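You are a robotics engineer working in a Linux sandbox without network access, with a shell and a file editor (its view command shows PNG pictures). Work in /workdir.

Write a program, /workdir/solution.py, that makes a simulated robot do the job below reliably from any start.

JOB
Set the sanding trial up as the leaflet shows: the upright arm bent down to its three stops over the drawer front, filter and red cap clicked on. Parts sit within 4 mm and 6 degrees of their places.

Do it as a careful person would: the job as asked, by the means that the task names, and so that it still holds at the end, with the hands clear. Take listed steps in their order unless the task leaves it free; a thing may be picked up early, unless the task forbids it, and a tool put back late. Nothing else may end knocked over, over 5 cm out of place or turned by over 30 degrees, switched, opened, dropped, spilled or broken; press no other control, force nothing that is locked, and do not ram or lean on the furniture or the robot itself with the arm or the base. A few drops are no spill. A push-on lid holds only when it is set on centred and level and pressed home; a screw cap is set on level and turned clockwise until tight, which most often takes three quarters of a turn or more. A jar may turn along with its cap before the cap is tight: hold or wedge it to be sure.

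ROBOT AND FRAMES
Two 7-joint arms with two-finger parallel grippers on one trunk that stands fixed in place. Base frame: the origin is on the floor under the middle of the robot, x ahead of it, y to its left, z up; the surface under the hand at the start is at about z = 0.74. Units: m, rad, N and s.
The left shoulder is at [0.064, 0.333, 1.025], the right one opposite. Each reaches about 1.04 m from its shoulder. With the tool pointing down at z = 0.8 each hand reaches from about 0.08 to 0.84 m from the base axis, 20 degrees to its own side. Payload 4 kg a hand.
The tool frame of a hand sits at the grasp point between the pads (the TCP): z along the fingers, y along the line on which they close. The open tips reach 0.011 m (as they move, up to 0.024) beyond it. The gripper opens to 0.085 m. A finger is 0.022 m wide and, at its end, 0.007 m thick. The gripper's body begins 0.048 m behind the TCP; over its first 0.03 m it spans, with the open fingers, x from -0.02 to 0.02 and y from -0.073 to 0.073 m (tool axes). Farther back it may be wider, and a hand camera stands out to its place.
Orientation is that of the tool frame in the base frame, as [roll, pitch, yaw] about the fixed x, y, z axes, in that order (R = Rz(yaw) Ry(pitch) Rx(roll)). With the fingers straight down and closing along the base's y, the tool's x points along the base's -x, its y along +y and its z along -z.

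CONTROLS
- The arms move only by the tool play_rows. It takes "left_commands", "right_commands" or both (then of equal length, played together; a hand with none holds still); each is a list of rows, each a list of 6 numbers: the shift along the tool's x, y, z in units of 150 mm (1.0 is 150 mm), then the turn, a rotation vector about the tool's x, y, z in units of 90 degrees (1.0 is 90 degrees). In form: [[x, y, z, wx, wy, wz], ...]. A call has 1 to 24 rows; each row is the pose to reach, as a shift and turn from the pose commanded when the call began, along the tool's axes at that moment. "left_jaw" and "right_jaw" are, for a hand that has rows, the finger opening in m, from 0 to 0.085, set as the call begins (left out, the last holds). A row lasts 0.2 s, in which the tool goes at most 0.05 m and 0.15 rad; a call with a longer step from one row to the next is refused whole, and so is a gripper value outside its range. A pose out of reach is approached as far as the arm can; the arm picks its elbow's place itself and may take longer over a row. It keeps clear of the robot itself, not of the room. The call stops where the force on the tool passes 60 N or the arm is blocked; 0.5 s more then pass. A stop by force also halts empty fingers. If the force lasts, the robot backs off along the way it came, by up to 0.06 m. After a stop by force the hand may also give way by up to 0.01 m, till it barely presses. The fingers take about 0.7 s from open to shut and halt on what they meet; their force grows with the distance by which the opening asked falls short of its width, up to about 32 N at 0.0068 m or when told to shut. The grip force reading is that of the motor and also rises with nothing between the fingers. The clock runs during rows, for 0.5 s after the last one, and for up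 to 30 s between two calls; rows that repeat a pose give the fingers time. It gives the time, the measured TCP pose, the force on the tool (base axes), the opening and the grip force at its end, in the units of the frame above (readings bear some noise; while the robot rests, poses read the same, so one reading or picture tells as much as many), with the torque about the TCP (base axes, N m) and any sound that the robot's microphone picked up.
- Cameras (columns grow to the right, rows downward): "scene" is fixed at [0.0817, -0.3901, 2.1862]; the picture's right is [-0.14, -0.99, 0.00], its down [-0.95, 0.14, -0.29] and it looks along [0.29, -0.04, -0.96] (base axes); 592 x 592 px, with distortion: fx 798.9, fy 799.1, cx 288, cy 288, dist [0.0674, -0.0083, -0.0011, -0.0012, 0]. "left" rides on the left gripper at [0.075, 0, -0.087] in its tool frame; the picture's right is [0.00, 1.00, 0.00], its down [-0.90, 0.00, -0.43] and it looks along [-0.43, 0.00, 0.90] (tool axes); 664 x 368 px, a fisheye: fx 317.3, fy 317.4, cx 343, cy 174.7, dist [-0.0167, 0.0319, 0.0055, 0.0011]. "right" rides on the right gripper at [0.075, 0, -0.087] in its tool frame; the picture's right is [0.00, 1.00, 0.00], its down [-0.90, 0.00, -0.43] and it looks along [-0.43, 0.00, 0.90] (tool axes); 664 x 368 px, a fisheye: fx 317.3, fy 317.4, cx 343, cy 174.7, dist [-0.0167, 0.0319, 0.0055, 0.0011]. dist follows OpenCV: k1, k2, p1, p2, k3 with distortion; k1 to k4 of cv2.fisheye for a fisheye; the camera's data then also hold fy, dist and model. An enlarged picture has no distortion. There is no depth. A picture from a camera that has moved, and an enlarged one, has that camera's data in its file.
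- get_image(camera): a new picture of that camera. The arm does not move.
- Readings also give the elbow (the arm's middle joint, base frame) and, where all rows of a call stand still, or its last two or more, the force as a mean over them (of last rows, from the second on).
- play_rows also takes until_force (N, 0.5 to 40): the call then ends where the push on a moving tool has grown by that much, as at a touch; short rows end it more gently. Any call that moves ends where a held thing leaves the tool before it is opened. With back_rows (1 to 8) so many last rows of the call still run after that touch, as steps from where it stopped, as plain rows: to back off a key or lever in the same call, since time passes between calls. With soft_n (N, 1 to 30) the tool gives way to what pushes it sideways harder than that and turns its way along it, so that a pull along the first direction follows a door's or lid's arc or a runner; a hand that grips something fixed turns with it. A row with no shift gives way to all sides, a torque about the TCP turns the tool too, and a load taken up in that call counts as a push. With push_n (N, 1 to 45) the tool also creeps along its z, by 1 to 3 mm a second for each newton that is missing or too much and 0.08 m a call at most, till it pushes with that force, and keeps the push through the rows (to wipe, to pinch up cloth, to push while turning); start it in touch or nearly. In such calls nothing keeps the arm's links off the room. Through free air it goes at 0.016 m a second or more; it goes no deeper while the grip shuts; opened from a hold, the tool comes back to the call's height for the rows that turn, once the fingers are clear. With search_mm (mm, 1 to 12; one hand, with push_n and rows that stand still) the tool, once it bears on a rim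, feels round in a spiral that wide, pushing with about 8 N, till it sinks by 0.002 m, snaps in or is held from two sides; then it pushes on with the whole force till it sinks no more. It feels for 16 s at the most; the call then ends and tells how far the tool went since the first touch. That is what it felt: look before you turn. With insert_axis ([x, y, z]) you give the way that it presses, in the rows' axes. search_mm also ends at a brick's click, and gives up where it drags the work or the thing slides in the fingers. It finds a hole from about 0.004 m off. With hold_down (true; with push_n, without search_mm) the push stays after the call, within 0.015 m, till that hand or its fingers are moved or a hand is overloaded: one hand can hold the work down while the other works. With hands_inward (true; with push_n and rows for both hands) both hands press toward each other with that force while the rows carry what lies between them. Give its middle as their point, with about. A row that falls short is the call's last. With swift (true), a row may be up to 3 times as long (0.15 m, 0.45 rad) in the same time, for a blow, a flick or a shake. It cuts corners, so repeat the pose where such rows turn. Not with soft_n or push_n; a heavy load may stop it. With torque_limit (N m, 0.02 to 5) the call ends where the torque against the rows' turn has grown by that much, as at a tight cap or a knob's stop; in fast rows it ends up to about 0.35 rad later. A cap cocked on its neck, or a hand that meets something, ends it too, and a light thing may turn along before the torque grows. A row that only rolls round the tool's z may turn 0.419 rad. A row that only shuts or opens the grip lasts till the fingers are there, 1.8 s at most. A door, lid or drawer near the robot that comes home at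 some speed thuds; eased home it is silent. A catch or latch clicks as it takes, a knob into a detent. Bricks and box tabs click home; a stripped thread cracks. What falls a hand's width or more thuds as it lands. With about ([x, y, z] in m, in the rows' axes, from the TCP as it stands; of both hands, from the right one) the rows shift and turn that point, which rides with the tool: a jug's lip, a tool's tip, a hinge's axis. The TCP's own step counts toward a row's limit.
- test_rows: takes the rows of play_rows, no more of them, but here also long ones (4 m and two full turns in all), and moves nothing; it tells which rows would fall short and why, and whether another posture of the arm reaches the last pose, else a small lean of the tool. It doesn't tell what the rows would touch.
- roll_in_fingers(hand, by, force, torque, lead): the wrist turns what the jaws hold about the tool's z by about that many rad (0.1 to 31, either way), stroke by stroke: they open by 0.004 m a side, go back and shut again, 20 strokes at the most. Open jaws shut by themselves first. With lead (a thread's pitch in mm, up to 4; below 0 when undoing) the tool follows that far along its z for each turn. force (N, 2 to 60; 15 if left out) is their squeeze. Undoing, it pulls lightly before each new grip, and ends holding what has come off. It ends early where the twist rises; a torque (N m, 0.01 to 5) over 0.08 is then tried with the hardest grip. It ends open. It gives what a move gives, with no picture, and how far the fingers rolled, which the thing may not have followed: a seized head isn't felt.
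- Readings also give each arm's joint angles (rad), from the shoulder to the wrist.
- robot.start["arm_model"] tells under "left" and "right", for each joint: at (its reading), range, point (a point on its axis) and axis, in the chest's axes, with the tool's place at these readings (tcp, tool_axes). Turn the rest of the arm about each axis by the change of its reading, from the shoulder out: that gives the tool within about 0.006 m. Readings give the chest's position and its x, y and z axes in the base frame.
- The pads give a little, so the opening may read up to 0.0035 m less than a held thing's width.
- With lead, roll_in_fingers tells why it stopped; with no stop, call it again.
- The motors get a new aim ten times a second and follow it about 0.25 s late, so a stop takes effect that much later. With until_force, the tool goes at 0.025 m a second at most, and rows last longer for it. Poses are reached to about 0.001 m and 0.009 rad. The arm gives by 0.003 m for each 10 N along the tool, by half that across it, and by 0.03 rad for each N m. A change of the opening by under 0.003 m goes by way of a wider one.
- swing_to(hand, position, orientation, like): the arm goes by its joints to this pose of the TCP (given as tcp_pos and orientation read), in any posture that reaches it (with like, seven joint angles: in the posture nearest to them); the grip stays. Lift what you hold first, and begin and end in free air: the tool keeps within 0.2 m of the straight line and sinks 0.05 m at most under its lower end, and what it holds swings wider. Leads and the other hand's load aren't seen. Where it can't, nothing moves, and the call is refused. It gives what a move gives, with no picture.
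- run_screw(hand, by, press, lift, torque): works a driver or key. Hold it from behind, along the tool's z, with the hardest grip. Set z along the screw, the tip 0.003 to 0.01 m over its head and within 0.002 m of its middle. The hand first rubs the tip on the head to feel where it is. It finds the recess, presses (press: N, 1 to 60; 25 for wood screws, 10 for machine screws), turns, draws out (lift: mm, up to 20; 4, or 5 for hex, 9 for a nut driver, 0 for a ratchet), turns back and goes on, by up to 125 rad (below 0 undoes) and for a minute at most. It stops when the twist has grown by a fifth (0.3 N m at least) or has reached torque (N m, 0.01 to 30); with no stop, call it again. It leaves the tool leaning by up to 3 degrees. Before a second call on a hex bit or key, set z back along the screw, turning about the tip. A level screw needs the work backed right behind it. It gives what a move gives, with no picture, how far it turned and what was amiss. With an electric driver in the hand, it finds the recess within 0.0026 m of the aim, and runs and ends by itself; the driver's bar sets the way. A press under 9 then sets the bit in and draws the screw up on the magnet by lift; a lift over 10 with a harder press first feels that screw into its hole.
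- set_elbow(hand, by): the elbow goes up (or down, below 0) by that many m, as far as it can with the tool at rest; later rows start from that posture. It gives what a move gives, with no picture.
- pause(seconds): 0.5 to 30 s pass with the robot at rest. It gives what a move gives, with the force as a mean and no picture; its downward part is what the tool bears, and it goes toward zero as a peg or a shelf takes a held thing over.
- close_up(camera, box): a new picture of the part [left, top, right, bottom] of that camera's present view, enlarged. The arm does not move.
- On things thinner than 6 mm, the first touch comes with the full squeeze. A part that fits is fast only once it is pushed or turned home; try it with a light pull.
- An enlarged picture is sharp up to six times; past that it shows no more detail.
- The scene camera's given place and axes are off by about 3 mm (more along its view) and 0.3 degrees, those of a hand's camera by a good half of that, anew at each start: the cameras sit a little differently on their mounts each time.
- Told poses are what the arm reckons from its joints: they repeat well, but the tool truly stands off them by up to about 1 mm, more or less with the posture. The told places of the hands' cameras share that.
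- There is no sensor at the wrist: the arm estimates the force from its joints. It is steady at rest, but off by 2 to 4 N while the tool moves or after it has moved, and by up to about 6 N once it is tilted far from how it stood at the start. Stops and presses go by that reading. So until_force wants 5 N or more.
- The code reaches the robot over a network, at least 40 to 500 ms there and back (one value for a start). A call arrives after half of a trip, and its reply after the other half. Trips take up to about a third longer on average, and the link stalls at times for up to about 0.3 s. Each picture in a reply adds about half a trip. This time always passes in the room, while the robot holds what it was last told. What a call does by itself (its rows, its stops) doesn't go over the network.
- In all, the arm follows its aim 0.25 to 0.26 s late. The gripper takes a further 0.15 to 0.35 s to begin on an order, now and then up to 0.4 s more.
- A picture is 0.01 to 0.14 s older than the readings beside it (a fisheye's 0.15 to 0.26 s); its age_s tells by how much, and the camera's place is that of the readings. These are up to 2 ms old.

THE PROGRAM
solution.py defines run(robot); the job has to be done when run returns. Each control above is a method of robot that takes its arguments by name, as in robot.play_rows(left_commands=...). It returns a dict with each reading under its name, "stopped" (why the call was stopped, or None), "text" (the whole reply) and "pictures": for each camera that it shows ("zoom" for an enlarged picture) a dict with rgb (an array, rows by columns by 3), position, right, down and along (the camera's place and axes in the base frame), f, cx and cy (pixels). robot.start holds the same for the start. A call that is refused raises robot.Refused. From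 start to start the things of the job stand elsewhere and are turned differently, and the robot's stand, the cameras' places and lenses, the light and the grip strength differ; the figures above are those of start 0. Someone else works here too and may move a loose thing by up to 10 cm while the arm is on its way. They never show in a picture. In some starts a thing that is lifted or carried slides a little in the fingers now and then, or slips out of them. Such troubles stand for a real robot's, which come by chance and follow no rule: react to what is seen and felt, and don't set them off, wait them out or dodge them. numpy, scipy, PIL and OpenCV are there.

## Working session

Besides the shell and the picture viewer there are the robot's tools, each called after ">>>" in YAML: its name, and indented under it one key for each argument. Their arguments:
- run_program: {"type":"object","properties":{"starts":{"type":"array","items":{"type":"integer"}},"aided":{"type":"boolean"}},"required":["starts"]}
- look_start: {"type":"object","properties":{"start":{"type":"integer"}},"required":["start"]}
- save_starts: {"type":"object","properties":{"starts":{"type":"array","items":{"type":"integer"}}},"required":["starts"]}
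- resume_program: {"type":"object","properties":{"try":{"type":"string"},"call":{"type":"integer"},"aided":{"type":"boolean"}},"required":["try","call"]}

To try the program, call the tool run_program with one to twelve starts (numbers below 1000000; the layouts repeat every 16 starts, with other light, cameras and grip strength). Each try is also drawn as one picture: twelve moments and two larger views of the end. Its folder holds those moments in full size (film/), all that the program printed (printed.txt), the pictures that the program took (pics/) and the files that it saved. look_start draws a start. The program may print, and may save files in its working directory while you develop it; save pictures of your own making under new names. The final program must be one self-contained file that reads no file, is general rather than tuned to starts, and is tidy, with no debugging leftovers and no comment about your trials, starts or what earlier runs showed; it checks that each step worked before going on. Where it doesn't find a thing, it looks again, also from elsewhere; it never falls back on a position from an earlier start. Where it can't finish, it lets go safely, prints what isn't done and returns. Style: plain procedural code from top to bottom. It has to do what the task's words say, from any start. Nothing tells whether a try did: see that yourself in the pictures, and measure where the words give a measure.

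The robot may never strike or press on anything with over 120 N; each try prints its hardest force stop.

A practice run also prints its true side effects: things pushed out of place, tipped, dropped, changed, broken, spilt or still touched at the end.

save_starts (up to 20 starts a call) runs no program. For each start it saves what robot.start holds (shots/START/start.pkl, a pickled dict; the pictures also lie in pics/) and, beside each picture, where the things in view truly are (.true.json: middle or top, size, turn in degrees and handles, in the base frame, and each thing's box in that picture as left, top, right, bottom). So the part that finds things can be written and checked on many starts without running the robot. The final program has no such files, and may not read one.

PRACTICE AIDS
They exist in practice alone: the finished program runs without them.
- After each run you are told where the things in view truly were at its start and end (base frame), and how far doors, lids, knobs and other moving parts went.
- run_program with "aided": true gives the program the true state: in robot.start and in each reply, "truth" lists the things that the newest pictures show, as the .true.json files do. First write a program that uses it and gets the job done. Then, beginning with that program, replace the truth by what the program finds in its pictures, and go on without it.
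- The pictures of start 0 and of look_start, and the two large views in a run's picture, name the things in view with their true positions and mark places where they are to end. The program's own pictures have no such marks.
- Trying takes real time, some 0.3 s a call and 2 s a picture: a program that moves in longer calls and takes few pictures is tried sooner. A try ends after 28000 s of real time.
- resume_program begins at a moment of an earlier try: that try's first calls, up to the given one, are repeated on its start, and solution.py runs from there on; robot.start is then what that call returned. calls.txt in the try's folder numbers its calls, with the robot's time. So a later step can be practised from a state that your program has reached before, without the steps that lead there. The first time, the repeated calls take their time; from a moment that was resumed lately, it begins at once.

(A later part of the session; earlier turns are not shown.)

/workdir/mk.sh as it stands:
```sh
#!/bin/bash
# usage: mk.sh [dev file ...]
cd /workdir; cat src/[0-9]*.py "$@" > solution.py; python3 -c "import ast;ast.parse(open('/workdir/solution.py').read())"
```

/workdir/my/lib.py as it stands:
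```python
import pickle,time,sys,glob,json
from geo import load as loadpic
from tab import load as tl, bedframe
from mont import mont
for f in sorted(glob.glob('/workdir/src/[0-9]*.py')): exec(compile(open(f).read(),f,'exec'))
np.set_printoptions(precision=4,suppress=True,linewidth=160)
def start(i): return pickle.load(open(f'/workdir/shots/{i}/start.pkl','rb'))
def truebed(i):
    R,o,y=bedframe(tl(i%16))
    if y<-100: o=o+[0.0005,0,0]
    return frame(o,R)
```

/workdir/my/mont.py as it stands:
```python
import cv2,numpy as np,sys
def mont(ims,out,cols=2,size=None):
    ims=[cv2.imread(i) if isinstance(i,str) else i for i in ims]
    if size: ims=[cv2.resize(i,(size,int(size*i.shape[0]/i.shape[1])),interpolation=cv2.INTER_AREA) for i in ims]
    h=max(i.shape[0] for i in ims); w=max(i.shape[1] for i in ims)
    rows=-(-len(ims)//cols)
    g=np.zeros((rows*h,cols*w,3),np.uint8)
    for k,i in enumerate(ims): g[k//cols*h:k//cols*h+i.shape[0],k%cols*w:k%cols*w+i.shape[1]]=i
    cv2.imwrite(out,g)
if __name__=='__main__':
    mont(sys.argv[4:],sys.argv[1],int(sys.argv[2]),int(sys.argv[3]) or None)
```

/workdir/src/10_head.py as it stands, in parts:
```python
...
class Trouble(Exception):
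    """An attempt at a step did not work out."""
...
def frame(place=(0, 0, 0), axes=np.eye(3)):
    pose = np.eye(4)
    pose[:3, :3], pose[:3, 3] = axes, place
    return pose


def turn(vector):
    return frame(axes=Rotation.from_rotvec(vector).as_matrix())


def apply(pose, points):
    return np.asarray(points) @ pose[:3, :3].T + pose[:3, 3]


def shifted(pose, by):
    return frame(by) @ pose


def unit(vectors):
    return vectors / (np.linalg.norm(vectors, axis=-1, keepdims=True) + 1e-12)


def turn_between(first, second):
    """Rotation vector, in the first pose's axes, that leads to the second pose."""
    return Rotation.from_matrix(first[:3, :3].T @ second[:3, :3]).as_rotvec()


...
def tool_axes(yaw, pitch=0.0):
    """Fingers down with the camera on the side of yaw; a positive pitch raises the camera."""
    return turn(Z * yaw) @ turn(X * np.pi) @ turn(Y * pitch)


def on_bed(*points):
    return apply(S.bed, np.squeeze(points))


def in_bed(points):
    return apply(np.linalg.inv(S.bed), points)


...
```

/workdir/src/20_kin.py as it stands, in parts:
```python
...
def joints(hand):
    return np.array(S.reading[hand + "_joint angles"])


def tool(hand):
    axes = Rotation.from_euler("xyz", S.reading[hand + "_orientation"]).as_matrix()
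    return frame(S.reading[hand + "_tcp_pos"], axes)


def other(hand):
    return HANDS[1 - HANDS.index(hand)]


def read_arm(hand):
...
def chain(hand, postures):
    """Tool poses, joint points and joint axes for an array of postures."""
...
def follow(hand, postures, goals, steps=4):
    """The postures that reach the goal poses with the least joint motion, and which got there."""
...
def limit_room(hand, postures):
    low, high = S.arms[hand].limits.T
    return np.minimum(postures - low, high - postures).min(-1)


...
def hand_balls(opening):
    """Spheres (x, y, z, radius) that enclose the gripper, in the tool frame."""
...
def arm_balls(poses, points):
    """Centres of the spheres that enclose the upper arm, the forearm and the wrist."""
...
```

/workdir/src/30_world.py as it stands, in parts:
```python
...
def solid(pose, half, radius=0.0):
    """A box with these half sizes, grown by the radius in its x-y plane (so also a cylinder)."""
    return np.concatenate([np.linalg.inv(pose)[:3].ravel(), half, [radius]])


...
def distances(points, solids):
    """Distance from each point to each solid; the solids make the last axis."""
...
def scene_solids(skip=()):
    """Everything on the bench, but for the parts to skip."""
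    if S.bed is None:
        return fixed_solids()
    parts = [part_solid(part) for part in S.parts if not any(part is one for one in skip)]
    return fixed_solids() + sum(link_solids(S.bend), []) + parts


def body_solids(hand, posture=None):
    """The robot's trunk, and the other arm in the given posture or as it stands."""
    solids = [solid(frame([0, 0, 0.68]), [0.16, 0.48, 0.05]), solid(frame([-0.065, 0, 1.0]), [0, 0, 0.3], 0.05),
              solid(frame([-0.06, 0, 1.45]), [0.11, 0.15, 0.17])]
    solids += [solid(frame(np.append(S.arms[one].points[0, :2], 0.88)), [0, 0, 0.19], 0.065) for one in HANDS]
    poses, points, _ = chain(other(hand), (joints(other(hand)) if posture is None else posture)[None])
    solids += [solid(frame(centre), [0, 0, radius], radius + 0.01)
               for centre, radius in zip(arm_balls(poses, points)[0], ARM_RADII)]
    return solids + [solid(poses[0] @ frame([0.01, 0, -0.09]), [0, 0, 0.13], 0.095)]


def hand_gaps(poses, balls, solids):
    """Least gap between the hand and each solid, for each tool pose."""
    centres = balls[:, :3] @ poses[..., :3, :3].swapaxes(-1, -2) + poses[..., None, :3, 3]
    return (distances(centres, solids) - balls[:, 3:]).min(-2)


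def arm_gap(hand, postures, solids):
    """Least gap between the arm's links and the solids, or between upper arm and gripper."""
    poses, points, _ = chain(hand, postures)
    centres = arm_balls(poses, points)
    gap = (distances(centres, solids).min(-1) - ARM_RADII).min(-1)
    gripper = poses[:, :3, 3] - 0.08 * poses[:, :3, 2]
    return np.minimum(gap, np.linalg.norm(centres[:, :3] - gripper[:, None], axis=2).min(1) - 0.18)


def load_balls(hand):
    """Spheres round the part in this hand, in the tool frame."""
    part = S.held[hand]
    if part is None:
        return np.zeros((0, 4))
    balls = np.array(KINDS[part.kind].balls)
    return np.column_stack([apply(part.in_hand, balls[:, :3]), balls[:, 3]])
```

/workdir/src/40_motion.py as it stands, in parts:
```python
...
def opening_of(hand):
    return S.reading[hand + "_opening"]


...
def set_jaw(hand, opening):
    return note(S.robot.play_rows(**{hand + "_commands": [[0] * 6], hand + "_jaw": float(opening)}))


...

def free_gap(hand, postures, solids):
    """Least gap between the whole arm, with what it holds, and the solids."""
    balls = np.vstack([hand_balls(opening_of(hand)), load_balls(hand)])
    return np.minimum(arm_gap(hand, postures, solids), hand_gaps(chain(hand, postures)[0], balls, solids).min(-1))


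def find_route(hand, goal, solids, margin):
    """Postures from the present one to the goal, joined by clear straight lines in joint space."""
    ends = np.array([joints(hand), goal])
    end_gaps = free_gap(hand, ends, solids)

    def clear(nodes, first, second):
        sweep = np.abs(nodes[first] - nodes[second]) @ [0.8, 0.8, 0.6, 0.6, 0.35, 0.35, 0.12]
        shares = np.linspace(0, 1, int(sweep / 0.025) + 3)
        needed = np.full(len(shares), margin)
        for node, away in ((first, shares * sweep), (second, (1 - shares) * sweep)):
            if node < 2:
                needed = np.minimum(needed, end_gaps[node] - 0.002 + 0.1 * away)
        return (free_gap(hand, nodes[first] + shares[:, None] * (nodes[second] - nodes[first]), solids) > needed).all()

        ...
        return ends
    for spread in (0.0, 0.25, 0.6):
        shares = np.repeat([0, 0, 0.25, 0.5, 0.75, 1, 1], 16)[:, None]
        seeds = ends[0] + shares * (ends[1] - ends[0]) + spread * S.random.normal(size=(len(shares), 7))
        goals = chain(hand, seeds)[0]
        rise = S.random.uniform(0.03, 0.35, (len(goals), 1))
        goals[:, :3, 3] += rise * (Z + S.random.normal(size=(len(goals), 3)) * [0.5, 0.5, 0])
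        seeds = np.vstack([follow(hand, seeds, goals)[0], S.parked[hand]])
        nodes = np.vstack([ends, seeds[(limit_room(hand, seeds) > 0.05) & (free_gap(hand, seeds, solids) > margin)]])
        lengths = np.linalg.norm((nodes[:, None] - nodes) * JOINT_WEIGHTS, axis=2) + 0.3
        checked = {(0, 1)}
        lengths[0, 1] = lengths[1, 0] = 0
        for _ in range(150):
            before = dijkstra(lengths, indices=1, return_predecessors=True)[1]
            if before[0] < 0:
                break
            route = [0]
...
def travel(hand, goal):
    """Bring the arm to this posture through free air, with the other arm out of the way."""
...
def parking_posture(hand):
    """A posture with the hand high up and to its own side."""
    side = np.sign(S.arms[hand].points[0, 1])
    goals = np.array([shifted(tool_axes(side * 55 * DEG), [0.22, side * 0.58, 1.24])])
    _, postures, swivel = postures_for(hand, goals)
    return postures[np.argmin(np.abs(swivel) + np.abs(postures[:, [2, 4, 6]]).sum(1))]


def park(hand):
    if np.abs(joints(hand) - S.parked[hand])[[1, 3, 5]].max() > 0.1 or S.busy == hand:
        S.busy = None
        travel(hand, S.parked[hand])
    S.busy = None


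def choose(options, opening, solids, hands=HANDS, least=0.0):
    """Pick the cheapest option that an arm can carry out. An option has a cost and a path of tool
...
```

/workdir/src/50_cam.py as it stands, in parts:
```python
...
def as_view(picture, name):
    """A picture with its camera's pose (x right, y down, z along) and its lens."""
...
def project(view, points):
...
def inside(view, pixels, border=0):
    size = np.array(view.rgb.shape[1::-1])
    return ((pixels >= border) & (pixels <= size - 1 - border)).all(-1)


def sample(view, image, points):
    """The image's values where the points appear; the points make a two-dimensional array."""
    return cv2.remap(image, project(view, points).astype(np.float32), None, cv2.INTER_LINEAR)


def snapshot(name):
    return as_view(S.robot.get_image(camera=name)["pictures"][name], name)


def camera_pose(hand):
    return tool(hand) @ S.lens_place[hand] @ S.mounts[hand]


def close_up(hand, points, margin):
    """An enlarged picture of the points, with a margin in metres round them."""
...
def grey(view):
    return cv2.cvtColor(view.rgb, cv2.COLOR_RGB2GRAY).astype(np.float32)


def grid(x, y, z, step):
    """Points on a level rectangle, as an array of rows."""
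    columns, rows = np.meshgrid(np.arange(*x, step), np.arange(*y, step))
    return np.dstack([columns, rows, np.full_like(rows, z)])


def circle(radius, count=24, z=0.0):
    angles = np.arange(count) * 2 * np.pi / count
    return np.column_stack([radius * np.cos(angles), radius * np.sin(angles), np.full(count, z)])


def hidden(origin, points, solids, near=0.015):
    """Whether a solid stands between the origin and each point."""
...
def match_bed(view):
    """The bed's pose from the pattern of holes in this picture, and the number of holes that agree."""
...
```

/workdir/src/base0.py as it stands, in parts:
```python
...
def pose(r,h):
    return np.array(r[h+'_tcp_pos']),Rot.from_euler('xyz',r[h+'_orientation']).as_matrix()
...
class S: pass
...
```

```bash
cd /workdir; cat > src/55_look.py <<'E'
# ---------------------------------------------------------------- choosing views

def view_options(points, ranges, slant, unlike=(), solids=None):
    """Tool poses from which the points are in plain view, at best from the given slant to the
    vertical and from another side than the earlier views."""
    points = np.reshape(points, (-1, 3))
    middle = points.mean(0)
    solids = scene_solids() if solids is None else solids
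    lens = S.lens_place["left"]
    options = []
    for rank, distance in enumerate(ranges):
        for yaw in np.arange(0, 360, 15) * DEG:
            for pitch in np.array([-25, -12, 0, 12, 30, 45, 62]) * DEG:
                camera = tool_axes(yaw, pitch) @ lens
                sight = apply(turn(camera[:3, 0] * 4 * DEG), camera[:3, 2])
                origin = middle - distance * sight
                likeness = sum(max(0, 1 - np.arccos(np.clip(sight @ unit(middle - old), -1, 1)) / (42 * DEG))
                               for old in unlike)
                cost = 0.6 * rank + 2 * abs(np.arccos(-sight[2]) - slant) + 0.8 * max(pitch, 0) + 6 * likeness
                options.append(SimpleNamespace(cost=cost, origin=origin,
                                               path=[shifted(tool_axes(yaw, pitch), origin - camera[:3, 3])]))
    for option in options:
        option.cost += 8 * hidden(option.origin, points, solids).mean()
    return options


def go_look(points, ranges, slant=25 * DEG, unlike=(), hands=None, skip=()):
    """Bring a hand's camera to a view of the points, and return that hand."""
    options = view_options(points, ranges, slant, unlike, scene_solids(skip))
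    choice = choose(options, 0.085, scene_solids(), hands or S.hands, least=0.03)
    if choice is None:
        raise Trouble("no hand can get a view")
    travel(choice.hand, choice.posture)
    if opening_of(choice.hand) < 0.08 and S.held[choice.hand] is None:
        set_jaw(choice.hand, 0.085)
    return choice.hand


# ---------------------------------------------------------------- measuring the bed

def find_hole(view, guess, reach):
    """Middle of the hole within reach of the guess, in the guess's level plane, or None."""
    step, radius = 0.00025, 0.0043
    size = reach + 0.008
    points = guess + grid((-size, size), (-size, size), 0, step)
    if not inside(view, project(view, guess + circle(0.007, 8))).all():
        return None
    image = grey(view)
    pattern = (np.linalg.norm(grid((-0.007, 0.0071), (-0.007, 0.0071), 0, step), axis=2) > radius).astype(np.float32)
    _, score, _, (column, row) = cv2.minMaxLoc(cv2.matchTemplate(sample(view, image, points), pattern, cv2.TM_CCOEFF_NORMED))
    if score < 0.75:
        return None
    middle = points[row + len(pattern) // 2, column + len(pattern) // 2]
    spokes, radii = circle(1, 32), np.arange(0.003, 0.0058, 0.00005)
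    profiles = cv2.GaussianBlur(sample(view, image, middle + spokes[:, None] * radii[:, None]), (9, 1), 2.5)
    edges = radii[np.gradient(profiles, axis=1).argmax(1)]
    fit = least_squares(lambda p: (spokes[:, :2] @ p[:2] + p[2] - edges) * 1e3, [0, 0, radius],
                        loss="cauchy", f_scale=0.15)
    return middle + [*fit.x[:2], 0] if abs(fit.x[2] - radius) < 0.0007 else None


def small_move(values):
    return frame(values[:3] * 1e-3) @ turn(values[3:] * 1e-3)


def adjust_cameras():
    """Fit the bed's pose and the errors of the camera mounts to all sightings of the holes."""
    start = S.bed

    def unpack(values):
        bed = start @ small_move(np.array([values[0], values[1], 0, 0, 0, values[2]]))
        return bed, {"left": small_move(values[3:9]), "right": small_move(values[9:15])}

    def misses(values):
        bed, mounts = unpack(values)
        sags = values[15:].reshape(-1, 6)
        rows = [values[3:15] / 2.5, (sags / [0.5, 0.5, 0.5, 1, 1, 1]).ravel()]
        for (view, holes, pixels), sag in zip(S.sightings, sags):
            view.pose = view.told @ mounts[view.name] @ small_move(sag)
            rows.append((project(view, apply(bed, holes)) - pixels).ravel() / 0.5)
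        return np.concatenate(rows)

    S.bed, mounts = unpack(least_squares(misses, np.zeros(15 + 6 * len(S.sightings)), loss="soft_l1", f_scale=2).x)
    S.mounts.update(mounts)


def calibrate(hand):
    """Look at the bed's holes from several sides, to learn how this hand's camera really sits."""
    origins = []
    good = 0
    for _ in range(6):
        try:
            go_look(on_bed(BED_HOLES), [0.21, 0.27], 28 * DEG, origins, [hand])
        except Trouble:
            break
        view = close_up(hand, on_bed(BED_HOLES), 0.022)
        origins.append(view.pose[:3, 3])
        found = [find_hole(view, hole, 0.014) for hole in on_bed(BED_HOLES)]
        seen = [i for i, hole in enumerate(found) if hole is not None]
        if len(seen) >= 4:
            S.sightings.append((view, BED_HOLES[seen], project(view, [found[i] for i in seen])))
            adjust_cameras()
            good += 1
        if good == 4:
            break
    return good >= 3


def wake_up(robot):
    S.robot, S.reading, S.random = robot, dict(robot.start), np.random.default_rng(0)
    S.arms = {hand: read_arm(hand) for hand in HANDS}
    S.parked = {hand: parking_posture(hand) for hand in HANDS}
    S.mounts = {name: np.eye(4) for name in ("scene",) + HANDS}
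    S.lenses = {name: as_view(robot.start["pictures"][name], name) for name in S.mounts}
    S.lens_place = {hand: np.linalg.inv(tool(hand)) @ S.lenses[hand].told for hand in HANDS}
    S.held = dict.fromkeys(HANDS)
    S.bed, S.busy, S.parts, S.sightings, S.bend = None, None, [], [], np.zeros(3)


def find_bed():
    views = list(S.lenses.values())
    S.bed, count = max((match_bed(view) for view in views), key=lambda match: match[1])
    S.rail = S.bed @ frame([0.322, 0.185, TABLE_Z + 0.009])
    S.leaflet = S.bed @ frame([-0.05, 0.15, TABLE_Z])


E
cat > src/dev_log.py <<'E'
import time, pickle, traceback
_log = open("log.txt", "w")
_t0 = time.time()
np.set_printoptions(precision=4, suppress=True, linewidth=200)
def log(*a):
    print(f"[{time.time()-_t0:5.0f}|{S.reading['clock'] if hasattr(S,'reading') else 0:5.0f}]", *a, file=_log, flush=True)
TRUTH = {}
class Spy:
    def __init__(self, robot):
        self.robot, self.start, self.Refused, self.n = robot, robot.start, robot.Refused, 0
        self.keep(robot.start)
    def keep(self, r):
        for t in r.get("truth") or []:
            TRUTH[(t["name"], tuple(t["centre"]))] = t
    def __getattr__(self, name):
        def call(**k):
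            t = time.time()
            self.n += 1
            try:
                r = getattr(self.robot, name)(**k)
            except self.Refused as e:
                log(f"#{self.n}", name, "REFUSED", e); raise
            self.keep(r)
            if r.get("truth") is not None: self.truth = r["truth"]
            h = k.get("hand") or k.get("camera") or ("left" if "left_commands" in k else "right")
            extra = ""
            if name == "swing_to":
                extra = f"{np.round(k['position'],3)} q {np.round(k['like'],2)} dq {np.abs(np.array(r[h+'_joint angles'])-k['like']).max():.2f}"
            if name == "play_rows":
                extra = f"n{len(k[h+'_commands'])} { {a:b for a,b in k.items() if 'commands' not in a} } at {in_bed(np.array(r[h+'_tcp_pos'])) if S.bed is not None else ''} F {r[h+'_force']} open {r[h+'_opening']} grip {r[h+'_finger_force']}"
            std = ("left_", "right_", "clock", "chest", "truth", "pictures", "text", "stopped", "arm_model", "left joints", "right joints")
            odd = {a: b for a, b in r.items() if not a.startswith(std)}
            log(f"#{self.n}", name, h, extra, r.get("stopped") or "", odd or "", f"{time.time()-t:.1f}s")
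            return r
        return call
E
cat > src/dev_collect.py <<'E'
def part_solid(p): return solid(frame(p.pos),[0,0,0.03],0.02)
def run(robot):
    wake_up(Spy(robot)); find_bed()
    log('bed',S.bed[:3,3])
    S.hands=HANDS
    order=sorted(HANDS,key=lambda h:-np.linalg.norm(S.arms[h].points[0]-on_bed(NEST)))
    for h in order: park(h)
    S.hands=[h for h in order if calibrate(h)]
    log('hands',S.hands,'bed',S.bed[:3,3],np.degrees(turn_between(np.eye(4),S.bed)[2]),[(S.mounts[h][:3,3]*1e3,turn_between(np.eye(4),S.mounts[h])*1e3) for h in HANDS])
    data=dict(bed=S.bed,mounts=S.mounts,survey=[],parts=[],sight=[(S.robot.n,v.name,v.told,h,p,v.focal,v.centre) for v,h,p in S.sightings])
    for spot in[(0.27,-0.06),(0.2,0.14),(0.03,0.1),(-0.02,-0.1),(-0.3,0)]:
        h=go_look(on_bed(np.array([*spot,BED_Z])+circle(0.06,6)),[0.34,0.40],20*DEG); snapshot(h); data['survey'].append(S.robot.n)
    S.robot.get_image(camera='scene')
    for t in list(TRUTH.values()):
        if t['name'] not in('bench dog','back fence','primed drawer front','ring weight','keeper cap','dust filter'): continue
        if t['name']=='bench dog' and t['tilt']==0 and any(p[0]['name']=='bench dog' and p[0]['tilt']==0 for p in data['parts']): continue
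        c=np.array(t['centre']); big=t['size'][0]>0.1; o=[]; ns=[]
        try:
            for k in range(2):
                h=go_look(c+[0,0,0.01]+circle(0.06 if big else 0.012,4),[0.22,0.28],35*DEG,o)
                v=close_up(h,c,0.09 if big else 0.035); o.append(v.pose[:3,3]); ns.append((S.robot.n,h))
        except Trouble as e: log('TROUBLE',e,t['name'])
        data['parts'].append((t,ns))
    data['truth']=TRUTH
    pickle.dump(data,open('data.pkl','wb'))
    log('end')
E
python3 - <<'E'
import re
s=open('/workdir/src/30_world.py').read()
s=s.replace('''    poses, points, _ = chain(other(hand), (joints''','''    solids += [solid(frame(S.lenses["scene"].pose[:3, 3]), [0, 0, 0.06], 0.06)]
    poses, points, _ = chain(other(hand), (joints''').replace('"""The robot\'s trunk, and the other arm','"""The robot\'s trunk, the scene camera, and the other arm')
open('/workdir/src/30_world.py','w').write(s)
E
cat > my/fake.py <<'E'
# kinematic stand-in for the robot, for testing the planner offline
class Fake:
    class Refused(Exception): pass
    def __init__(self,st): self.start=st; self.calls=[]; self.travel=0
    def state(self,h,q):
        T=chain(h,q[None])[0][0]
        self.travel+=np.abs(q-joints(h)).max()
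        return {'stopped':None,h+'_joint angles':list(q),h+'_tcp_pos':list(T[:3,3]),h+'_orientation':list(Rotation.from_matrix(T[:3,:3]).as_euler('xyz'))}
    def swing_to(self,hand,position,orientation,like):
        self.calls.append(('swing',hand,np.round(like,2))); return self.state(hand,np.array(like))
    def play_rows(self,**k):
        h='left' if 'left_commands' in k else 'right'
        T=tool(h); q=joints(h)[None]
        for r in k[h+'_commands']:
            r=np.array(r); q,ok=follow(h,q,(T@frame(r[:3]*.15)@turn(r[3:]*np.pi/2))[None])
        self.calls.append(('rows',h)); r=self.state(h,q[0])
        if h+'_jaw' in k: r[h+'_opening']=k[h+'_jaw']
        return r
E
cat > my/t6.py <<'E'
exec(open('my/lib.py').read()); exec(open('my/fake.py').read())
for i in range(16):
    t=time.time(); rb=Fake(start(i)); wake_up(rb); find_bed(); S.hands=[]
    order=sorted(HANDS,key=lambda h:-np.linalg.norm(S.arms[h].points[0]-on_bed(NEST)))
    g=[free_gap(h,joints(h)[None],scene_solids()+body_solids(h))[0].round(3) for h in order]
    out=[]
    try:
      for h in order: park(h)
      for h in order:
        o=[]
        try:
            for k in range(4):
                go_look(on_bed(BED_HOLES),[0.21,0.27],28*DEG,o,[h]); o.append(camera_pose(h)[:3,3])
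            S.hands.append(h); d=in_bed(np.array(o))-NEST; out.append((h,np.degrees(np.arctan2(d[:,1],d[:,0])).round().astype(int).tolist()))
        except Trouble as e: out.append((h,str(e)))
      for spot in[(0.27,-0.06),(0.2,0.14),(0.03,0.1),(-0.02,-0.1),(-0.3,0)]:
        out.append(go_look(on_bed(np.array([*spot,BED_Z])+circle(0.06,6)),[0.34,0.40],20*DEG)[0])
    except Trouble as e: out.append(str(e))
    print(i,g,out,len(rb.calls),round(rb.travel,1),round(time.time()-t,1))
E
python3 my/t6.py
```

```text
0 [np.float64(0.045), np.float64(0.037)] [('left', [-120, -75, -135, -75]), ('right', [105, -165, -75, 15]), 'r', 'r', 'r', 'r', 'r'] 33 28.9 4.7
1 [np.float64(0.051), np.float64(0.057)] [('right', [-165, -75, 91, 16]), ('left', [120, 15, -90, -165]), 'l', 'r', 'r', 'r', 'l'] 34 37.5 6.5
2 [np.float64(0.053), np.float64(0.072)] [('right', [-165, -75, 90, 15]), ('left', [120, 15, -90, -165]), 'l', 'r', 'r', 'r', 'l'] 34 37.5 6.5
3 [np.float64(0.048), np.float64(0.047)] [('right', [-150, -75, 106, 16]), ('left', [105, -165, 0, -75]), 'l', 'l', 'l', 'l', 'l'] 30 29.7 6.3
4 [np.float64(0.059), np.float64(0.071)] [('right', [-165, -75, 90, 15]), ('left', [105, -165, 0, -75]), 'l', 'r', 'r', 'r', 'l'] 34 34.7 6.9
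5 [np.float64(0.053), np.float64(0.058)] [('right', [136, -134, -59, 31]), ('left', [90, -180, -15, -105]), 'l', 'l', 'l', 'l', 'l'] 33 29.5 8.2
6 [np.float64(0.054), np.float64(0.037)] [('left', [-120, -75, -135, -75]), ('right', [105, -165, -75, 15]), 'r', 'r', 'r', 'r', 'r'] 33 29.0 4.8
7 [np.float64(0.053), np.float64(0.068)] [('left', [-135, -75, -135, -75]), ('right', [90, 180, -90, 0]), 'r', 'r', 'r', 'r', 'r'] 29 29.5 5.1
8 [np.float64(0.013), np.float64(0.058)] [('right', [165, -105, 60, -45]), ('left', [105, -165, 0, -75]), 'l', 'r', 'r', 'r', 'r'] 37 34.5 6.1
9 [np.float64(0.049), np.float64(0.003)] [('right', 'no hand can get a view'), ('left', [135, -135, 30, -60]), 'l', 'l', 'l', 'l', 'l'] 19 18.3 3.6
10 [np.float64(0.055), np.float64(0.068)] [('right', [105, -165, -75, 15]), ('left', [90, 180, -15, -90]), 'l', 'r', 'r', 'r', 'r'] 29 31.3 5.4
11 [np.float64(0.024), np.float64(0.065)] [('right', [105, -165, -75, 15]), ('left', [90, -180, -15, -90]), 'l', 'r', 'r', 'r', 'r'] 30 32.1 5.4
12 [np.float64(0.054), np.float64(0.071)] [('right', [150, -120, 45, -60]), ('left', [105, -165, 0, -75]), 'l', 'r', 'r', 'r', 'r'] 35 34.2 6.7
13 [np.float64(0.056), np.float64(0.071)] [('right', [135, -135, -60, 30]), ('left', [90, -180, -15, -105]), 'l', 'l', 'l', 'l', 'l'] 33 29.3 6.4
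14 [np.float64(0.049), np.float64(-0.056)] [('left', [-135, -75, -150, -75]), ('right', [105, -165, -75, 15]), 'r', 'r', 'r', 'r', 'r'] 29 29.2 5.1
15 [np.float64(0.06), np.float64(0.056)] [('right', [150, -120, 45, -60]), ('left', [105, -165, 0, -75]), 'l', 'r', 'r', 'r', 'r'] 34 33.0 5.9
```

```bash
cd /workdir; cat > my/t7.py <<'E'
exec(open('my/lib.py').read()); exec(open('my/fake.py').read())
for i,h in((14,'right'),(9,'left'),(8,'right'),(8,'left')):
    wake_up(Fake(start(i))); find_bed()
    sol=scene_solids()+body_solids(h); poses,pts,_=chain(h,joints(h)[None])
    d=distances(arm_balls(poses,pts)[0],sol)-ARM_RADII[:,None]; k=np.unravel_index(d.argmin(),d.shape)
    g=hand_gaps(poses,hand_balls(.085),sol)[0]
    print(i,h,joints(h),d.min(),k,len(scene_solids()),g.min(),g.argmin(),arm_balls(poses,pts)[0][k[0]],tool(h)[:3,3])
E
python3 my/t7.py
```

```text
14 right [-1.372 -0.36  -0.763  1.99  -0.246  1.417 -2.464] -0.05590803968906402 (np.int64(3), np.int64(26)) 24 0.09217115950584412 28 [ 0.0229 -0.1821  1.417 ] [ 0.269  -0.3739  1.0594]
9 left [-0.766 -0.087 -0.271  1.819 -0.024  1.407 -2.641] 0.06957733583450318 (np.int64(3), np.int64(26)) 24 0.003202525779604913 19 [0.0286 0.3076 1.4438] [0.3042 0.4505 1.0829]
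8 right [-0.443  0.576 -1.159  1.428  0.525  1.475  2.438] 0.05857793140411377 (np.int64(0), np.int64(28)) 24 0.013416873335838318 20 [ 0.1483 -0.3797  1.185 ] [ 0.4942 -0.227   1.0449]
8 left [ 0.063  0.574 -0.628  1.23   0.328  1.436  2.484] 0.05840122598409653 (np.int64(0), np.int64(27)) 24 0.12006599986553192 15 [0.1614 0.3296 1.1847] [0.5284 0.1275 1.0303]
```

```bash
cd /workdir; python3 - <<'E'
s=open('/workdir/src/30_world.py').read()
s=s.replace("solid(frame([-0.06, 0, 1.45]), [0.11, 0.15, 0.17])]","solid(frame([-0.05, 0, 1.5]), [0.085, 0.095, 0.13])]")
a=s.index("def arm_gap"); b=s.index("def load_balls")
s=s[:a]+'''def arm_gaps(hand, postures, solids):
    """Least gap between the arm's links and each solid; the last is from upper arm to gripper."""
    poses, points, _ = chain(hand, postures)
    centres = arm_balls(poses, points)
    gripper = poses[:, :3, 3] - 0.08 * poses[:, :3, 2]
    return np.column_stack([(distances(centres, solids) - ARM_RADII[:, None]).min(1),
                            np.linalg.norm(centres[:, :3] - gripper[:, None], axis=2).min(1) - 0.18])


'''+s[b:]
open('/workdir/src/30_world.py','w').write(s)
s=open('/workdir/src/40_motion.py').read()
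a=s.index("def free_gap"); b=s.index("def find_route")
s=s[:a]+'''def free_gaps(hand, postures, solids):
    """Least gap between the whole arm, with what it holds, and each solid."""
    balls = np.vstack([hand_balls(opening_of(hand)), load_balls(hand)])
    gaps = arm_gaps(hand, postures, solids)
    gaps[:, :-1] = np.minimum(gaps[:, :-1], hand_gaps(chain(hand, postures)[0], balls, solids))
    return gaps


'''+s[b:]
s=s.replace("end_gaps = free_gap(","end_gaps = free_gaps(").replace("needed = np.full(len(shares), margin)","needed = margin").replace("0.002 + 0.1 * away)","0.002 + 0.08 * away[:, None])").replace("return (free_gap(hand, nodes[first]","return (free_gaps(hand, nodes[first]")
s=s.replace("nodes = np.vstack([ends, seeds[(limit_room(hand, seeds) > 0.05) & (free_gap(hand, seeds, solids) > margin)]])","usable = (limit_room(hand, seeds) > 0.05) & (free_gaps(hand, seeds, solids).min(1) > margin)\n        nodes = np.vstack([ends, seeds[usable]])")
s=s.replace("arm_gap(hand","arm_gaps(hand")
open('/workdir/src/40_motion.py','w').write(s)
s=open('/workdir/src/dev_collect.py').read()
s=s.replace("S.hands=[h for h in order if calibrate(h)]","S.hands=[h for h in order if np.linalg.norm((S.arms[h].points[0]-on_bed(NEST))[:2])<0.8 and calibrate(h)]")
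open('/workdir/src/dev_collect.py','w').write(s)
E
sed -i 's/g=\[free_gap(h,joints(h)\[None\],scene_solids()+body_solids(h))\[0\].round(3) for h in order\]/g=""/' my/t6.py; python3 my/t6.py | awk '{print $1,$(NF-3),$(NF-2),$(NF-1),$NF}' | tr '\n' ';'; ./mk.sh src/dev_log.py src/dev_collect.py
```

```text
0 'r'] 33 28.9 4.6;1 'l'] 35 36.6 5.7;2 'l'] 35 36.5 4.6;3 'l'] 29 29.9 5.0;4 'l'] 33 34.6 4.7;5 'l'] 32 29.5 4.7;6 'r'] 33 29.0 3.9;7 'r'] 29 29.5 3.6;8 'r'] 33 33.6 5.9;9 'l'] 19 18.1 2.9;10 'r'] 30 31.9 4.5;11 'r'] 30 31.7 4.5;12 'r'] 34 33.1 7.7;13 'l'] 31 30.1 5.9;14 'r'] 28 29.4 5.6;15 'r'] 32 33.4 8.2;
```

>>> run_program:
  starts: [0,2,9,10,14,15]
  aided: true

```text
start 0: the program ran to its end; ended at 185 s after 66 calls; force stops 0; side effects: none; picture: runs/007_start0/film.png
truly, at the start (base frame, m): bench dog middle [0.32, -0.552, 0.754], turned -19.0 degrees; bench dog middle [0.524, -0.841, 0.754], turned -71.0 degrees; bench dog middle [0.384, -0.542, 0.766], turned 161.0 degrees; bench dog middle [0.394, -0.781, 0.754], turned 58.0 degrees; back fence middle [0.833, -0.282, 0.754], turned 112.0 degrees; primed drawer front middle [0.718, -0.386, 0.761], turned -45.0 degrees; ring weight middle [0.268, -0.706, 0.746], turned -179.0 degrees; ring weight middle [0.435, -0.478, 0.756], turned 45.0 degrees; keeper cap middle [0.439, -0.821, 0.749], turned 43.0 degrees; dust filter middle [0.503, -0.739, 0.777], turned -135.0 degrees; sander head middle [0.457, -0.605, 1.117], turned to -0.0 degrees (shut 0.0, open 70.0); forearm link middle [0.521, -0.665, 1.015], turned to -0.0 degrees (shut 0.0, open 90.0); upper arm link middle [0.494, -0.639, 0.874], turned to -0.0 degrees (shut 0.0, open 20.0); trial bed middle [0.566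, -0.538, 0.788], turned -135.0 degrees; trial arm kit board middle [0.583, -0.52, 0.753], turned -135.0 degrees
truly, at the end (base frame, m): bench dog middle [0.32, -0.552, 0.754], turned -19.0 degrees; bench dog middle [0.524, -0.841, 0.754], turned -71.0 degrees; bench dog middle [0.384, -0.542, 0.766], turned 161.0 degrees; bench dog middle [0.394, -0.781, 0.754], turned 58.0 degrees; back fence middle [0.833, -0.282, 0.754], turned 112.0 degrees; primed drawer front middle [0.718, -0.386, 0.761], turned -45.0 degrees; ring weight middle [0.268, -0.706, 0.746], turned -179.0 degrees; ring weight middle [0.435, -0.478, 0.756], turned 45.0 degrees; keeper cap middle [0.439, -0.821, 0.749], turned 43.0 degrees; dust filter middle [0.503, -0.739, 0.777], turned -135.0 degrees; upper arm link middle [0.494, -0.639, 0.874], turned to -0.0 degrees (shut 0.0, open 20.0); forearm link middle [0.521, -0.665, 1.015], turned to -0.0 degrees (shut 0.0, open 90.0); door rail middle [0.469, -0.896, 0.749], turned -45.0 degrees; trial bed middle [0.566, -0.538, 0.788], turned -135.0 degrees; door rail middle [0.415, -0.95, 0.749], turned -45.0 degrees; sander head middle [0.457, -0.605, 1.117], turned to -0.0 degrees (shut 0.0, open 70.0)
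truly, parts that move: sander head turns from 0 (shut) to 70 (open) degrees: -0 at the start, -0 to -0 on the way, -0 at the end; forearm link turns from 0 (shut) to 90 (open) degrees: -0 at the start, -0 to -0 on the way, -0 at the end; upper arm link turns from 0 (shut) to 20 (open) degrees: -0 at the start, -0 to -0 on the way, -0 at the end

start 2: the program ran to its end; ended at 227 s after 83 calls; force stops 0; side effects: none; picture: runs/007_start2/film.png
truly, at the start (base frame, m): bench dog middle [0.469, -0.266, 0.754], turned 136.0 degrees; bench dog middle [0.586, -0.296, 0.754], turned -30.0 degrees; bench dog middle [0.453, 0.041, 0.766], turned 172.0 degrees; bench dog middle [0.651, -0.238, 0.766], turned -4.0 degrees; back fence middle [0.445, 0.397, 0.748], turned 52.0 degrees; primed drawer front middle [0.58, 0.235, 0.761], turned 0.0 degrees; ring weight middle [0.435, -0.03, 0.752], turned -119.0 degrees; ring weight middle [0.433, -0.164, 0.752], turned 24.0 degrees; keeper cap middle [0.68, -0.269, 0.749], turned -106.0 degrees; dust filter middle [0.678, -0.167, 0.777], turned -90.0 degrees; sander head middle [0.551, -0.105, 1.117], turned to -0.0 degrees (shut 0.0, open 70.0); forearm link middle [0.639, -0.102, 1.015], turned to -0.0 degrees (shut 0.0, open 90.0); upper arm link middle [0.601, -0.102, 0.874], turned to -0.0 degrees (shut 0.0, open 20.0); trial bed middle [0.58, 0.02, 0.788], turned -90.0 degrees; door rail middle [0.765, -0.302, 0.749], turned 0.0 degrees; trial arm kit board middle [0.58, 0.045, 0.753], turned -90.0 degrees
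truly, at the end (base frame, m): bench dog middle [0.469, -0.266, 0.754], turned 136.0 degrees; bench dog middle [0.586, -0.296, 0.754], turned -30.0 degrees; bench dog middle [0.453, 0.041, 0.766], turned 172.0 degrees; bench dog middle [0.651, -0.238, 0.766], turned -4.0 degrees; back fence middle [0.445, 0.397, 0.748], turned 52.0 degrees; primed drawer front middle [0.58, 0.235, 0.761], turned 0.0 degrees; ring weight middle [0.435, -0.03, 0.752], turned -119.0 degrees; ring weight middle [0.433, -0.164, 0.752], turned 24.0 degrees; keeper cap middle [0.68, -0.269, 0.749], turned -106.0 degrees; dust filter middle [0.678, -0.167, 0.777], turned -90.0 degrees; upper arm link middle [0.601, -0.102, 0.874], turned to -0.0 degrees (shut 0.0, open 20.0); forearm link middle [0.639, -0.102, 1.015], turned to -0.0 degrees (shut 0.0, open 90.0); door rail middle [0.765, -0.302, 0.749], turned 0.0 degrees; door rail middle [0.765, -0.378, 0.749], turned 0.0 degrees; trial bed middle [0.58, 0.02, 0.788], turned -90.0 degrees; sander head middle [0.551, -0.105, 1.117], turned to -0.0 degrees (shut 0.0, open 70.0)
truly, parts that move: sander head turns from 0 (shut) to 70 (open) degrees: -0 at the start, -0 to -0 on the way, -0 at the end; forearm link turns from 0 (shut) to 90 (open) degrees: -0 at the start, -0 to -0 on the way, -0 at the end; upper arm link turns from 0 (shut) to 20 (open) degrees: -0 at the start, -0 to -0 on the way, -0 at the end

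start 9: the program ran to its end; ended at 170 s after 71 calls; force stops 0; side effects: none; picture: runs/007_start9/film.png
truly, at the start (base frame, m): bench dog middle [0.646, 0.476, 0.748], turned -89.0 degrees; bench dog middle [0.624, 0.335, 0.754], turned -32.0 degrees; bench dog middle [0.269, 0.264, 0.754], turned -48.0 degrees; bench dog middle [0.481, 0.351, 0.766], turned -108.0 degrees; back fence middle [0.328, 0.861, 0.763], turned 21.0 degrees; primed drawer front middle [0.43, 0.785, 0.761], turned 0.0 degrees; ring weight middle [0.428, 0.205, 0.746], turned -44.0 degrees; ring weight middle [0.455, 0.286, 0.746], turned 165.0 degrees; keeper cap middle [0.526, 0.326, 0.761], turned 126.0 degrees; dust filter middle [0.528, 0.383, 0.777], turned -90.0 degrees; sander head middle [0.401, 0.445, 1.117], turned to -0.0 degrees (shut 0.0, open 70.0); forearm link middle [0.489, 0.448, 1.015], turned to -0.0 degrees (shut 0.0, open 90.0); upper arm link middle [0.451, 0.448, 0.874], turned to -0.0 degrees (shut 0.0, open 20.0); trial bed middle [0.43, 0.57, 0.788], turned -90.0 degrees; trial arm kit board middle [0.43, 0.595, 0.753], turned -90.0 degrees; drilled hinge stile middle [0.655, 0.02, 0.749], turned 0.0 degrees
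truly, at the end (base frame, m): bench dog middle [0.646, 0.476, 0.748], turned -89.0 degrees; bench dog middle [0.624, 0.335, 0.754], turned -32.0 degrees; bench dog middle [0.269, 0.264, 0.754], turned -48.0 degrees; bench dog middle [0.481, 0.351, 0.766], turned -108.0 degrees; back fence middle [0.328, 0.861, 0.763], turned 21.0 degrees; primed drawer front middle [0.43, 0.785, 0.761], turned 0.0 degrees; ring weight middle [0.428, 0.205, 0.746], turned -44.0 degrees; ring weight middle [0.455, 0.286, 0.746], turned 165.0 degrees; keeper cap middle [0.526, 0.326, 0.761], turned 126.0 degrees; dust filter middle [0.528, 0.383, 0.777], turned -90.0 degrees; upper arm link middle [0.451, 0.448, 0.874], turned to -0.0 degrees (shut 0.0, open 20.0); forearm link middle [0.489, 0.448, 1.015], turned to -0.0 degrees (shut 0.0, open 90.0); door rail middle [0.615, 0.248, 0.749], turned 0.0 degrees; trial bed middle [0.43, 0.57, 0.788], turned -90.0 degrees; door rail middle [0.615, 0.172, 0.749], turned 0.0 degrees; sander head middle [0.401, 0.445, 1.117], turned to -0.0 degrees (shut 0.0, open 70.0)
truly, parts that move: sander head turns from 0 (shut) to 70 (open) degrees: -0 at the start, -0 to -0 on the way, -0 at the end; forearm link turns from 0 (shut) to 90 (open) degrees: -0 at the start, -0 to -0 on the way, -0 at the end; upper arm link turns from 0 (shut) to 20 (open) degrees: -0 at the start, -0 to -0 on the way, -0 at the end

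start 10: the program ran to its end; ended at 204 s after 80 calls; force stops 0; side effects: none; picture: runs/007_start10/film.png
truly, at the start (base frame, m): bench dog middle [0.272, -0.327, 0.754], turned 68.0 degrees; bench dog middle [0.589, -0.214, 0.754], turned 56.0 degrees; bench dog middle [0.568, -0.165, 0.754], turned 175.0 degrees; bench dog middle [0.287, -0.137, 0.754], turned -41.0 degrees; back fence middle [0.332, 0.346, 0.748], turned 16.0 degrees; primed drawer front middle [0.43, 0.185, 0.761], turned 0.0 degrees; ring weight middle [0.269, -0.203, 0.746], turned -121.0 degrees; ring weight middle [0.453, -0.399, 0.746], turned 156.0 degrees; keeper cap middle [0.531, -0.31, 0.749], turned 12.0 degrees; dust filter middle [0.528, -0.217, 0.777], turned -90.0 degrees; sander head middle [0.401, -0.154, 1.117], turned to -0.0 degrees (shut 0.0, open 70.0); forearm link middle [0.489, -0.152, 1.015], turned to -0.0 degrees (shut 0.0, open 90.0); upper arm link middle [0.451, -0.152, 0.874], turned to -0.0 degrees (shut 0.0, open 20.0); door rail middle [0.615, -0.352, 0.749], turned 0.0 degrees; door rail middle [0.615, -0.428, 0.749], turned 0.0 degrees; trial bed middle [0.43, -0.03, 0.788], turned -90.0 degrees
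truly, at the end (base frame, m): bench dog middle [0.272, -0.327, 0.754], turned 68.0 degrees; bench dog middle [0.589, -0.214, 0.754], turned 56.0 degrees; bench dog middle [0.568, -0.165, 0.754], turned 175.0 degrees; bench dog middle [0.287, -0.137, 0.754], turned -41.0 degrees; back fence middle [0.332, 0.346, 0.748], turned 16.0 degrees; primed drawer front middle [0.43, 0.185, 0.761], turned 0.0 degrees; ring weight middle [0.269, -0.203, 0.746], turned -121.0 degrees; ring weight middle [0.453, -0.399, 0.746], turned 156.0 degrees; keeper cap middle [0.531, -0.31, 0.749], turned 12.0 degrees; dust filter middle [0.528, -0.217, 0.777], turned -90.0 degrees; forearm link middle [0.489, -0.152, 1.015], turned to -0.0 degrees (shut 0.0, open 90.0); upper arm link middle [0.451, -0.152, 0.874], turned to -0.0 degrees (shut 0.0, open 20.0); door rail middle [0.615, -0.352, 0.749], turned 0.0 degrees; sander head middle [0.401, -0.154, 1.117], turned to -0.0 degrees (shut 0.0, open 70.0); trial bed middle [0.43, -0.03, 0.788], turned -90.0 degrees; leaflet middle [0.734, 0.02, 0.873], turned -92.0 degrees
truly, parts that move: sander head turns from 0 (shut) to 70 (open) degrees: -0 at the start, -0 to -0 on the way, -0 at the end; forearm link turns from 0 (shut) to 90 (open) degrees: -0 at the start, -0 to -0 on the way, -0 at the end; upper arm link turns from 0 (shut) to 20 (open) degrees: -0 at the start, -0 to -0 on the way, -0 at the end

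start 14: the program ran to its end; ended at 180 s after 69 calls; force stops 0; side effects: none; picture: runs/007_start14/film.png
truly, at the start (base frame, m): bench dog middle [0.632, -0.563, 0.752], turned 130.0 degrees; bench dog middle [0.312, -0.595, 0.754], turned -117.0 degrees; bench dog middle [0.372, -0.689, 0.754], turned -139.0 degrees; bench dog middle [0.312, -0.669, 0.754], turned 94.0 degrees; back fence middle [0.823, -0.201, 0.754], turned -76.0 degrees; primed drawer front middle [0.682, -0.279, 0.761], turned -45.0 degrees; ring weight middle [0.305, -0.432, 0.746], turned -61.0 degrees; ring weight middle [0.369, -0.617, 0.758], turned -144.0 degrees; keeper cap middle [0.439, -0.701, 0.761], turned 75.0 degrees; dust filter middle [0.467, -0.633, 0.777], turned -135.0 degrees; sander head middle [0.422, -0.499, 1.117], turned to -0.0 degrees (shut 0.0, open 70.0); forearm link middle [0.485, -0.559, 1.015], turned to -0.0 degrees (shut 0.0, open 90.0); upper arm link middle [0.459, -0.533, 0.874], turned to -0.0 degrees (shut 0.0, open 20.0); trial bed middle [0.53, -0.431, 0.788], turned -135.0 degrees; trial arm kit board middle [0.548, -0.414, 0.753], turned -135.0 degrees
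truly, at the end (base frame, m): bench dog middle [0.632, -0.563, 0.752], turned 130.0 degrees; bench dog middle [0.312, -0.595, 0.754], turned -117.0 degrees; bench dog middle [0.372, -0.689, 0.754], turned -139.0 degrees; bench dog middle [0.312, -0.669, 0.754], turned 94.0 degrees; back fence middle [0.823, -0.201, 0.754], turned -76.0 degrees; primed drawer front middle [0.682, -0.279, 0.761], turned -45.0 degrees; ring weight middle [0.305, -0.432, 0.746], turned -61.0 degrees; ring weight middle [0.369, -0.617, 0.758], turned -144.0 degrees; keeper cap middle [0.439, -0.701, 0.761], turned 75.0 degrees; dust filter middle [0.467, -0.633, 0.777], turned -135.0 degrees; upper arm link middle [0.459, -0.533, 0.874], turned to -0.0 degrees (shut 0.0, open 20.0); forearm link middle [0.485, -0.559, 1.015], turned to -0.0 degrees (shut 0.0, open 90.0); door rail middle [0.433, -0.79, 0.749], turned -45.0 degrees; trial bed middle [0.53, -0.431, 0.788], turned -135.0 degrees; door rail middle [0.38, -0.844, 0.749], turned -45.0 degrees; sander head middle [0.422, -0.499, 1.117], turned to -0.0 degrees (shut 0.0, open 70.0)
truly, parts that move: sander head turns from 0 (shut) to 70 (open) degrees: -0 at the start, -0 to -0 on the way, -0 at the end; forearm link turns from 0 (shut) to 90 (open) degrees: -0 at the start, -0 to -0 on the way, -0 at the end; upper arm link turns from 0 (shut) to 20 (open) degrees: -0 at the start, -0 to -0 on the way, -0 at the end

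start 15: the program ran to its end; ended at 257 s after 86 calls; force stops 0; side effects: none; picture: runs/007_start15/film.png
truly, at the start (base frame, m): bench dog middle [0.605, -0.257, 0.748], turned 116.0 degrees; bench dog middle [0.485, -0.293, 0.754], turned -109.0 degrees; bench dog middle [0.625, -0.153, 0.754], turned 160.0 degrees; bench dog middle [0.308, -0.038, 0.754], turned 16.0 degrees; back fence middle [0.372, 0.293, 0.76], turned 95.0 degrees; primed drawer front middle [0.48, 0.235, 0.761], turned 0.0 degrees; ring weight middle [0.711, -0.159, 0.746], turned 125.0 degrees; ring weight middle [0.407, -0.287, 0.746], turned -8.0 degrees; keeper cap middle [0.571, -0.21, 0.761], turned 56.0 degrees; dust filter middle [0.578, -0.167, 0.777], turned -90.0 degrees; forearm link middle [0.539, -0.102, 1.015], turned to -0.0 degrees (shut 0.0, open 90.0); upper arm link middle [0.501, -0.102, 0.874], turned to -0.0 degrees (shut 0.0, open 20.0); sander head middle [0.451, -0.104, 1.117], turned to -0.0 degrees (shut 0.0, open 70.0); trial bed middle [0.48, 0.02, 0.788], turned -90.0 degrees; trial arm kit board middle [0.48, 0.045, 0.753], turned -90.0 degrees; leaflet middle [0.777, 0.117, 0.873], turned -77.0 degrees
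truly, at the end (base frame, m): bench dog middle [0.605, -0.257, 0.748], turned 116.0 degrees; bench dog middle [0.485, -0.293, 0.754], turned -109.0 degrees; bench dog middle [0.625, -0.153, 0.754], turned 160.0 degrees; bench dog middle [0.308, -0.038, 0.754], turned 16.0 degrees; back fence middle [0.372, 0.293, 0.76], turned 95.0 degrees; primed drawer front middle [0.48, 0.235, 0.761], turned 0.0 degrees; ring weight middle [0.711, -0.159, 0.746], turned 125.0 degrees; ring weight middle [0.407, -0.287, 0.746], turned -8.0 degrees; keeper cap middle [0.571, -0.21, 0.761], turned 56.0 degrees; dust filter middle [0.578, -0.167, 0.777], turned -90.0 degrees; upper arm link middle [0.501, -0.102, 0.874], turned to -0.0 degrees (shut 0.0, open 20.0); forearm link middle [0.539, -0.102, 1.015], turned to -0.0 degrees (shut 0.0, open 90.0); door rail middle [0.665, -0.302, 0.749], turned 0.0 degrees; door rail middle [0.665, -0.378, 0.749], turned 0.0 degrees; trial bed middle [0.48, 0.02, 0.788], turned -90.0 degrees; sander head middle [0.451, -0.104, 1.117], turned to -0.0 degrees (shut 0.0, open 70.0)
truly, parts that move: forearm link turns from 0 (shut) to 90 (open) degrees: -0 at the start, -0 to -0 on the way, -0 at the end; upper arm link turns from 0 (shut) to 20 (open) degrees: -0 at the start, -0 to -0 on the way, -0 at the end; sander head turns from 0 (shut) to 70 (open) degrees: -0 at the start, -0 to -0 on the way, -0 at the end
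```

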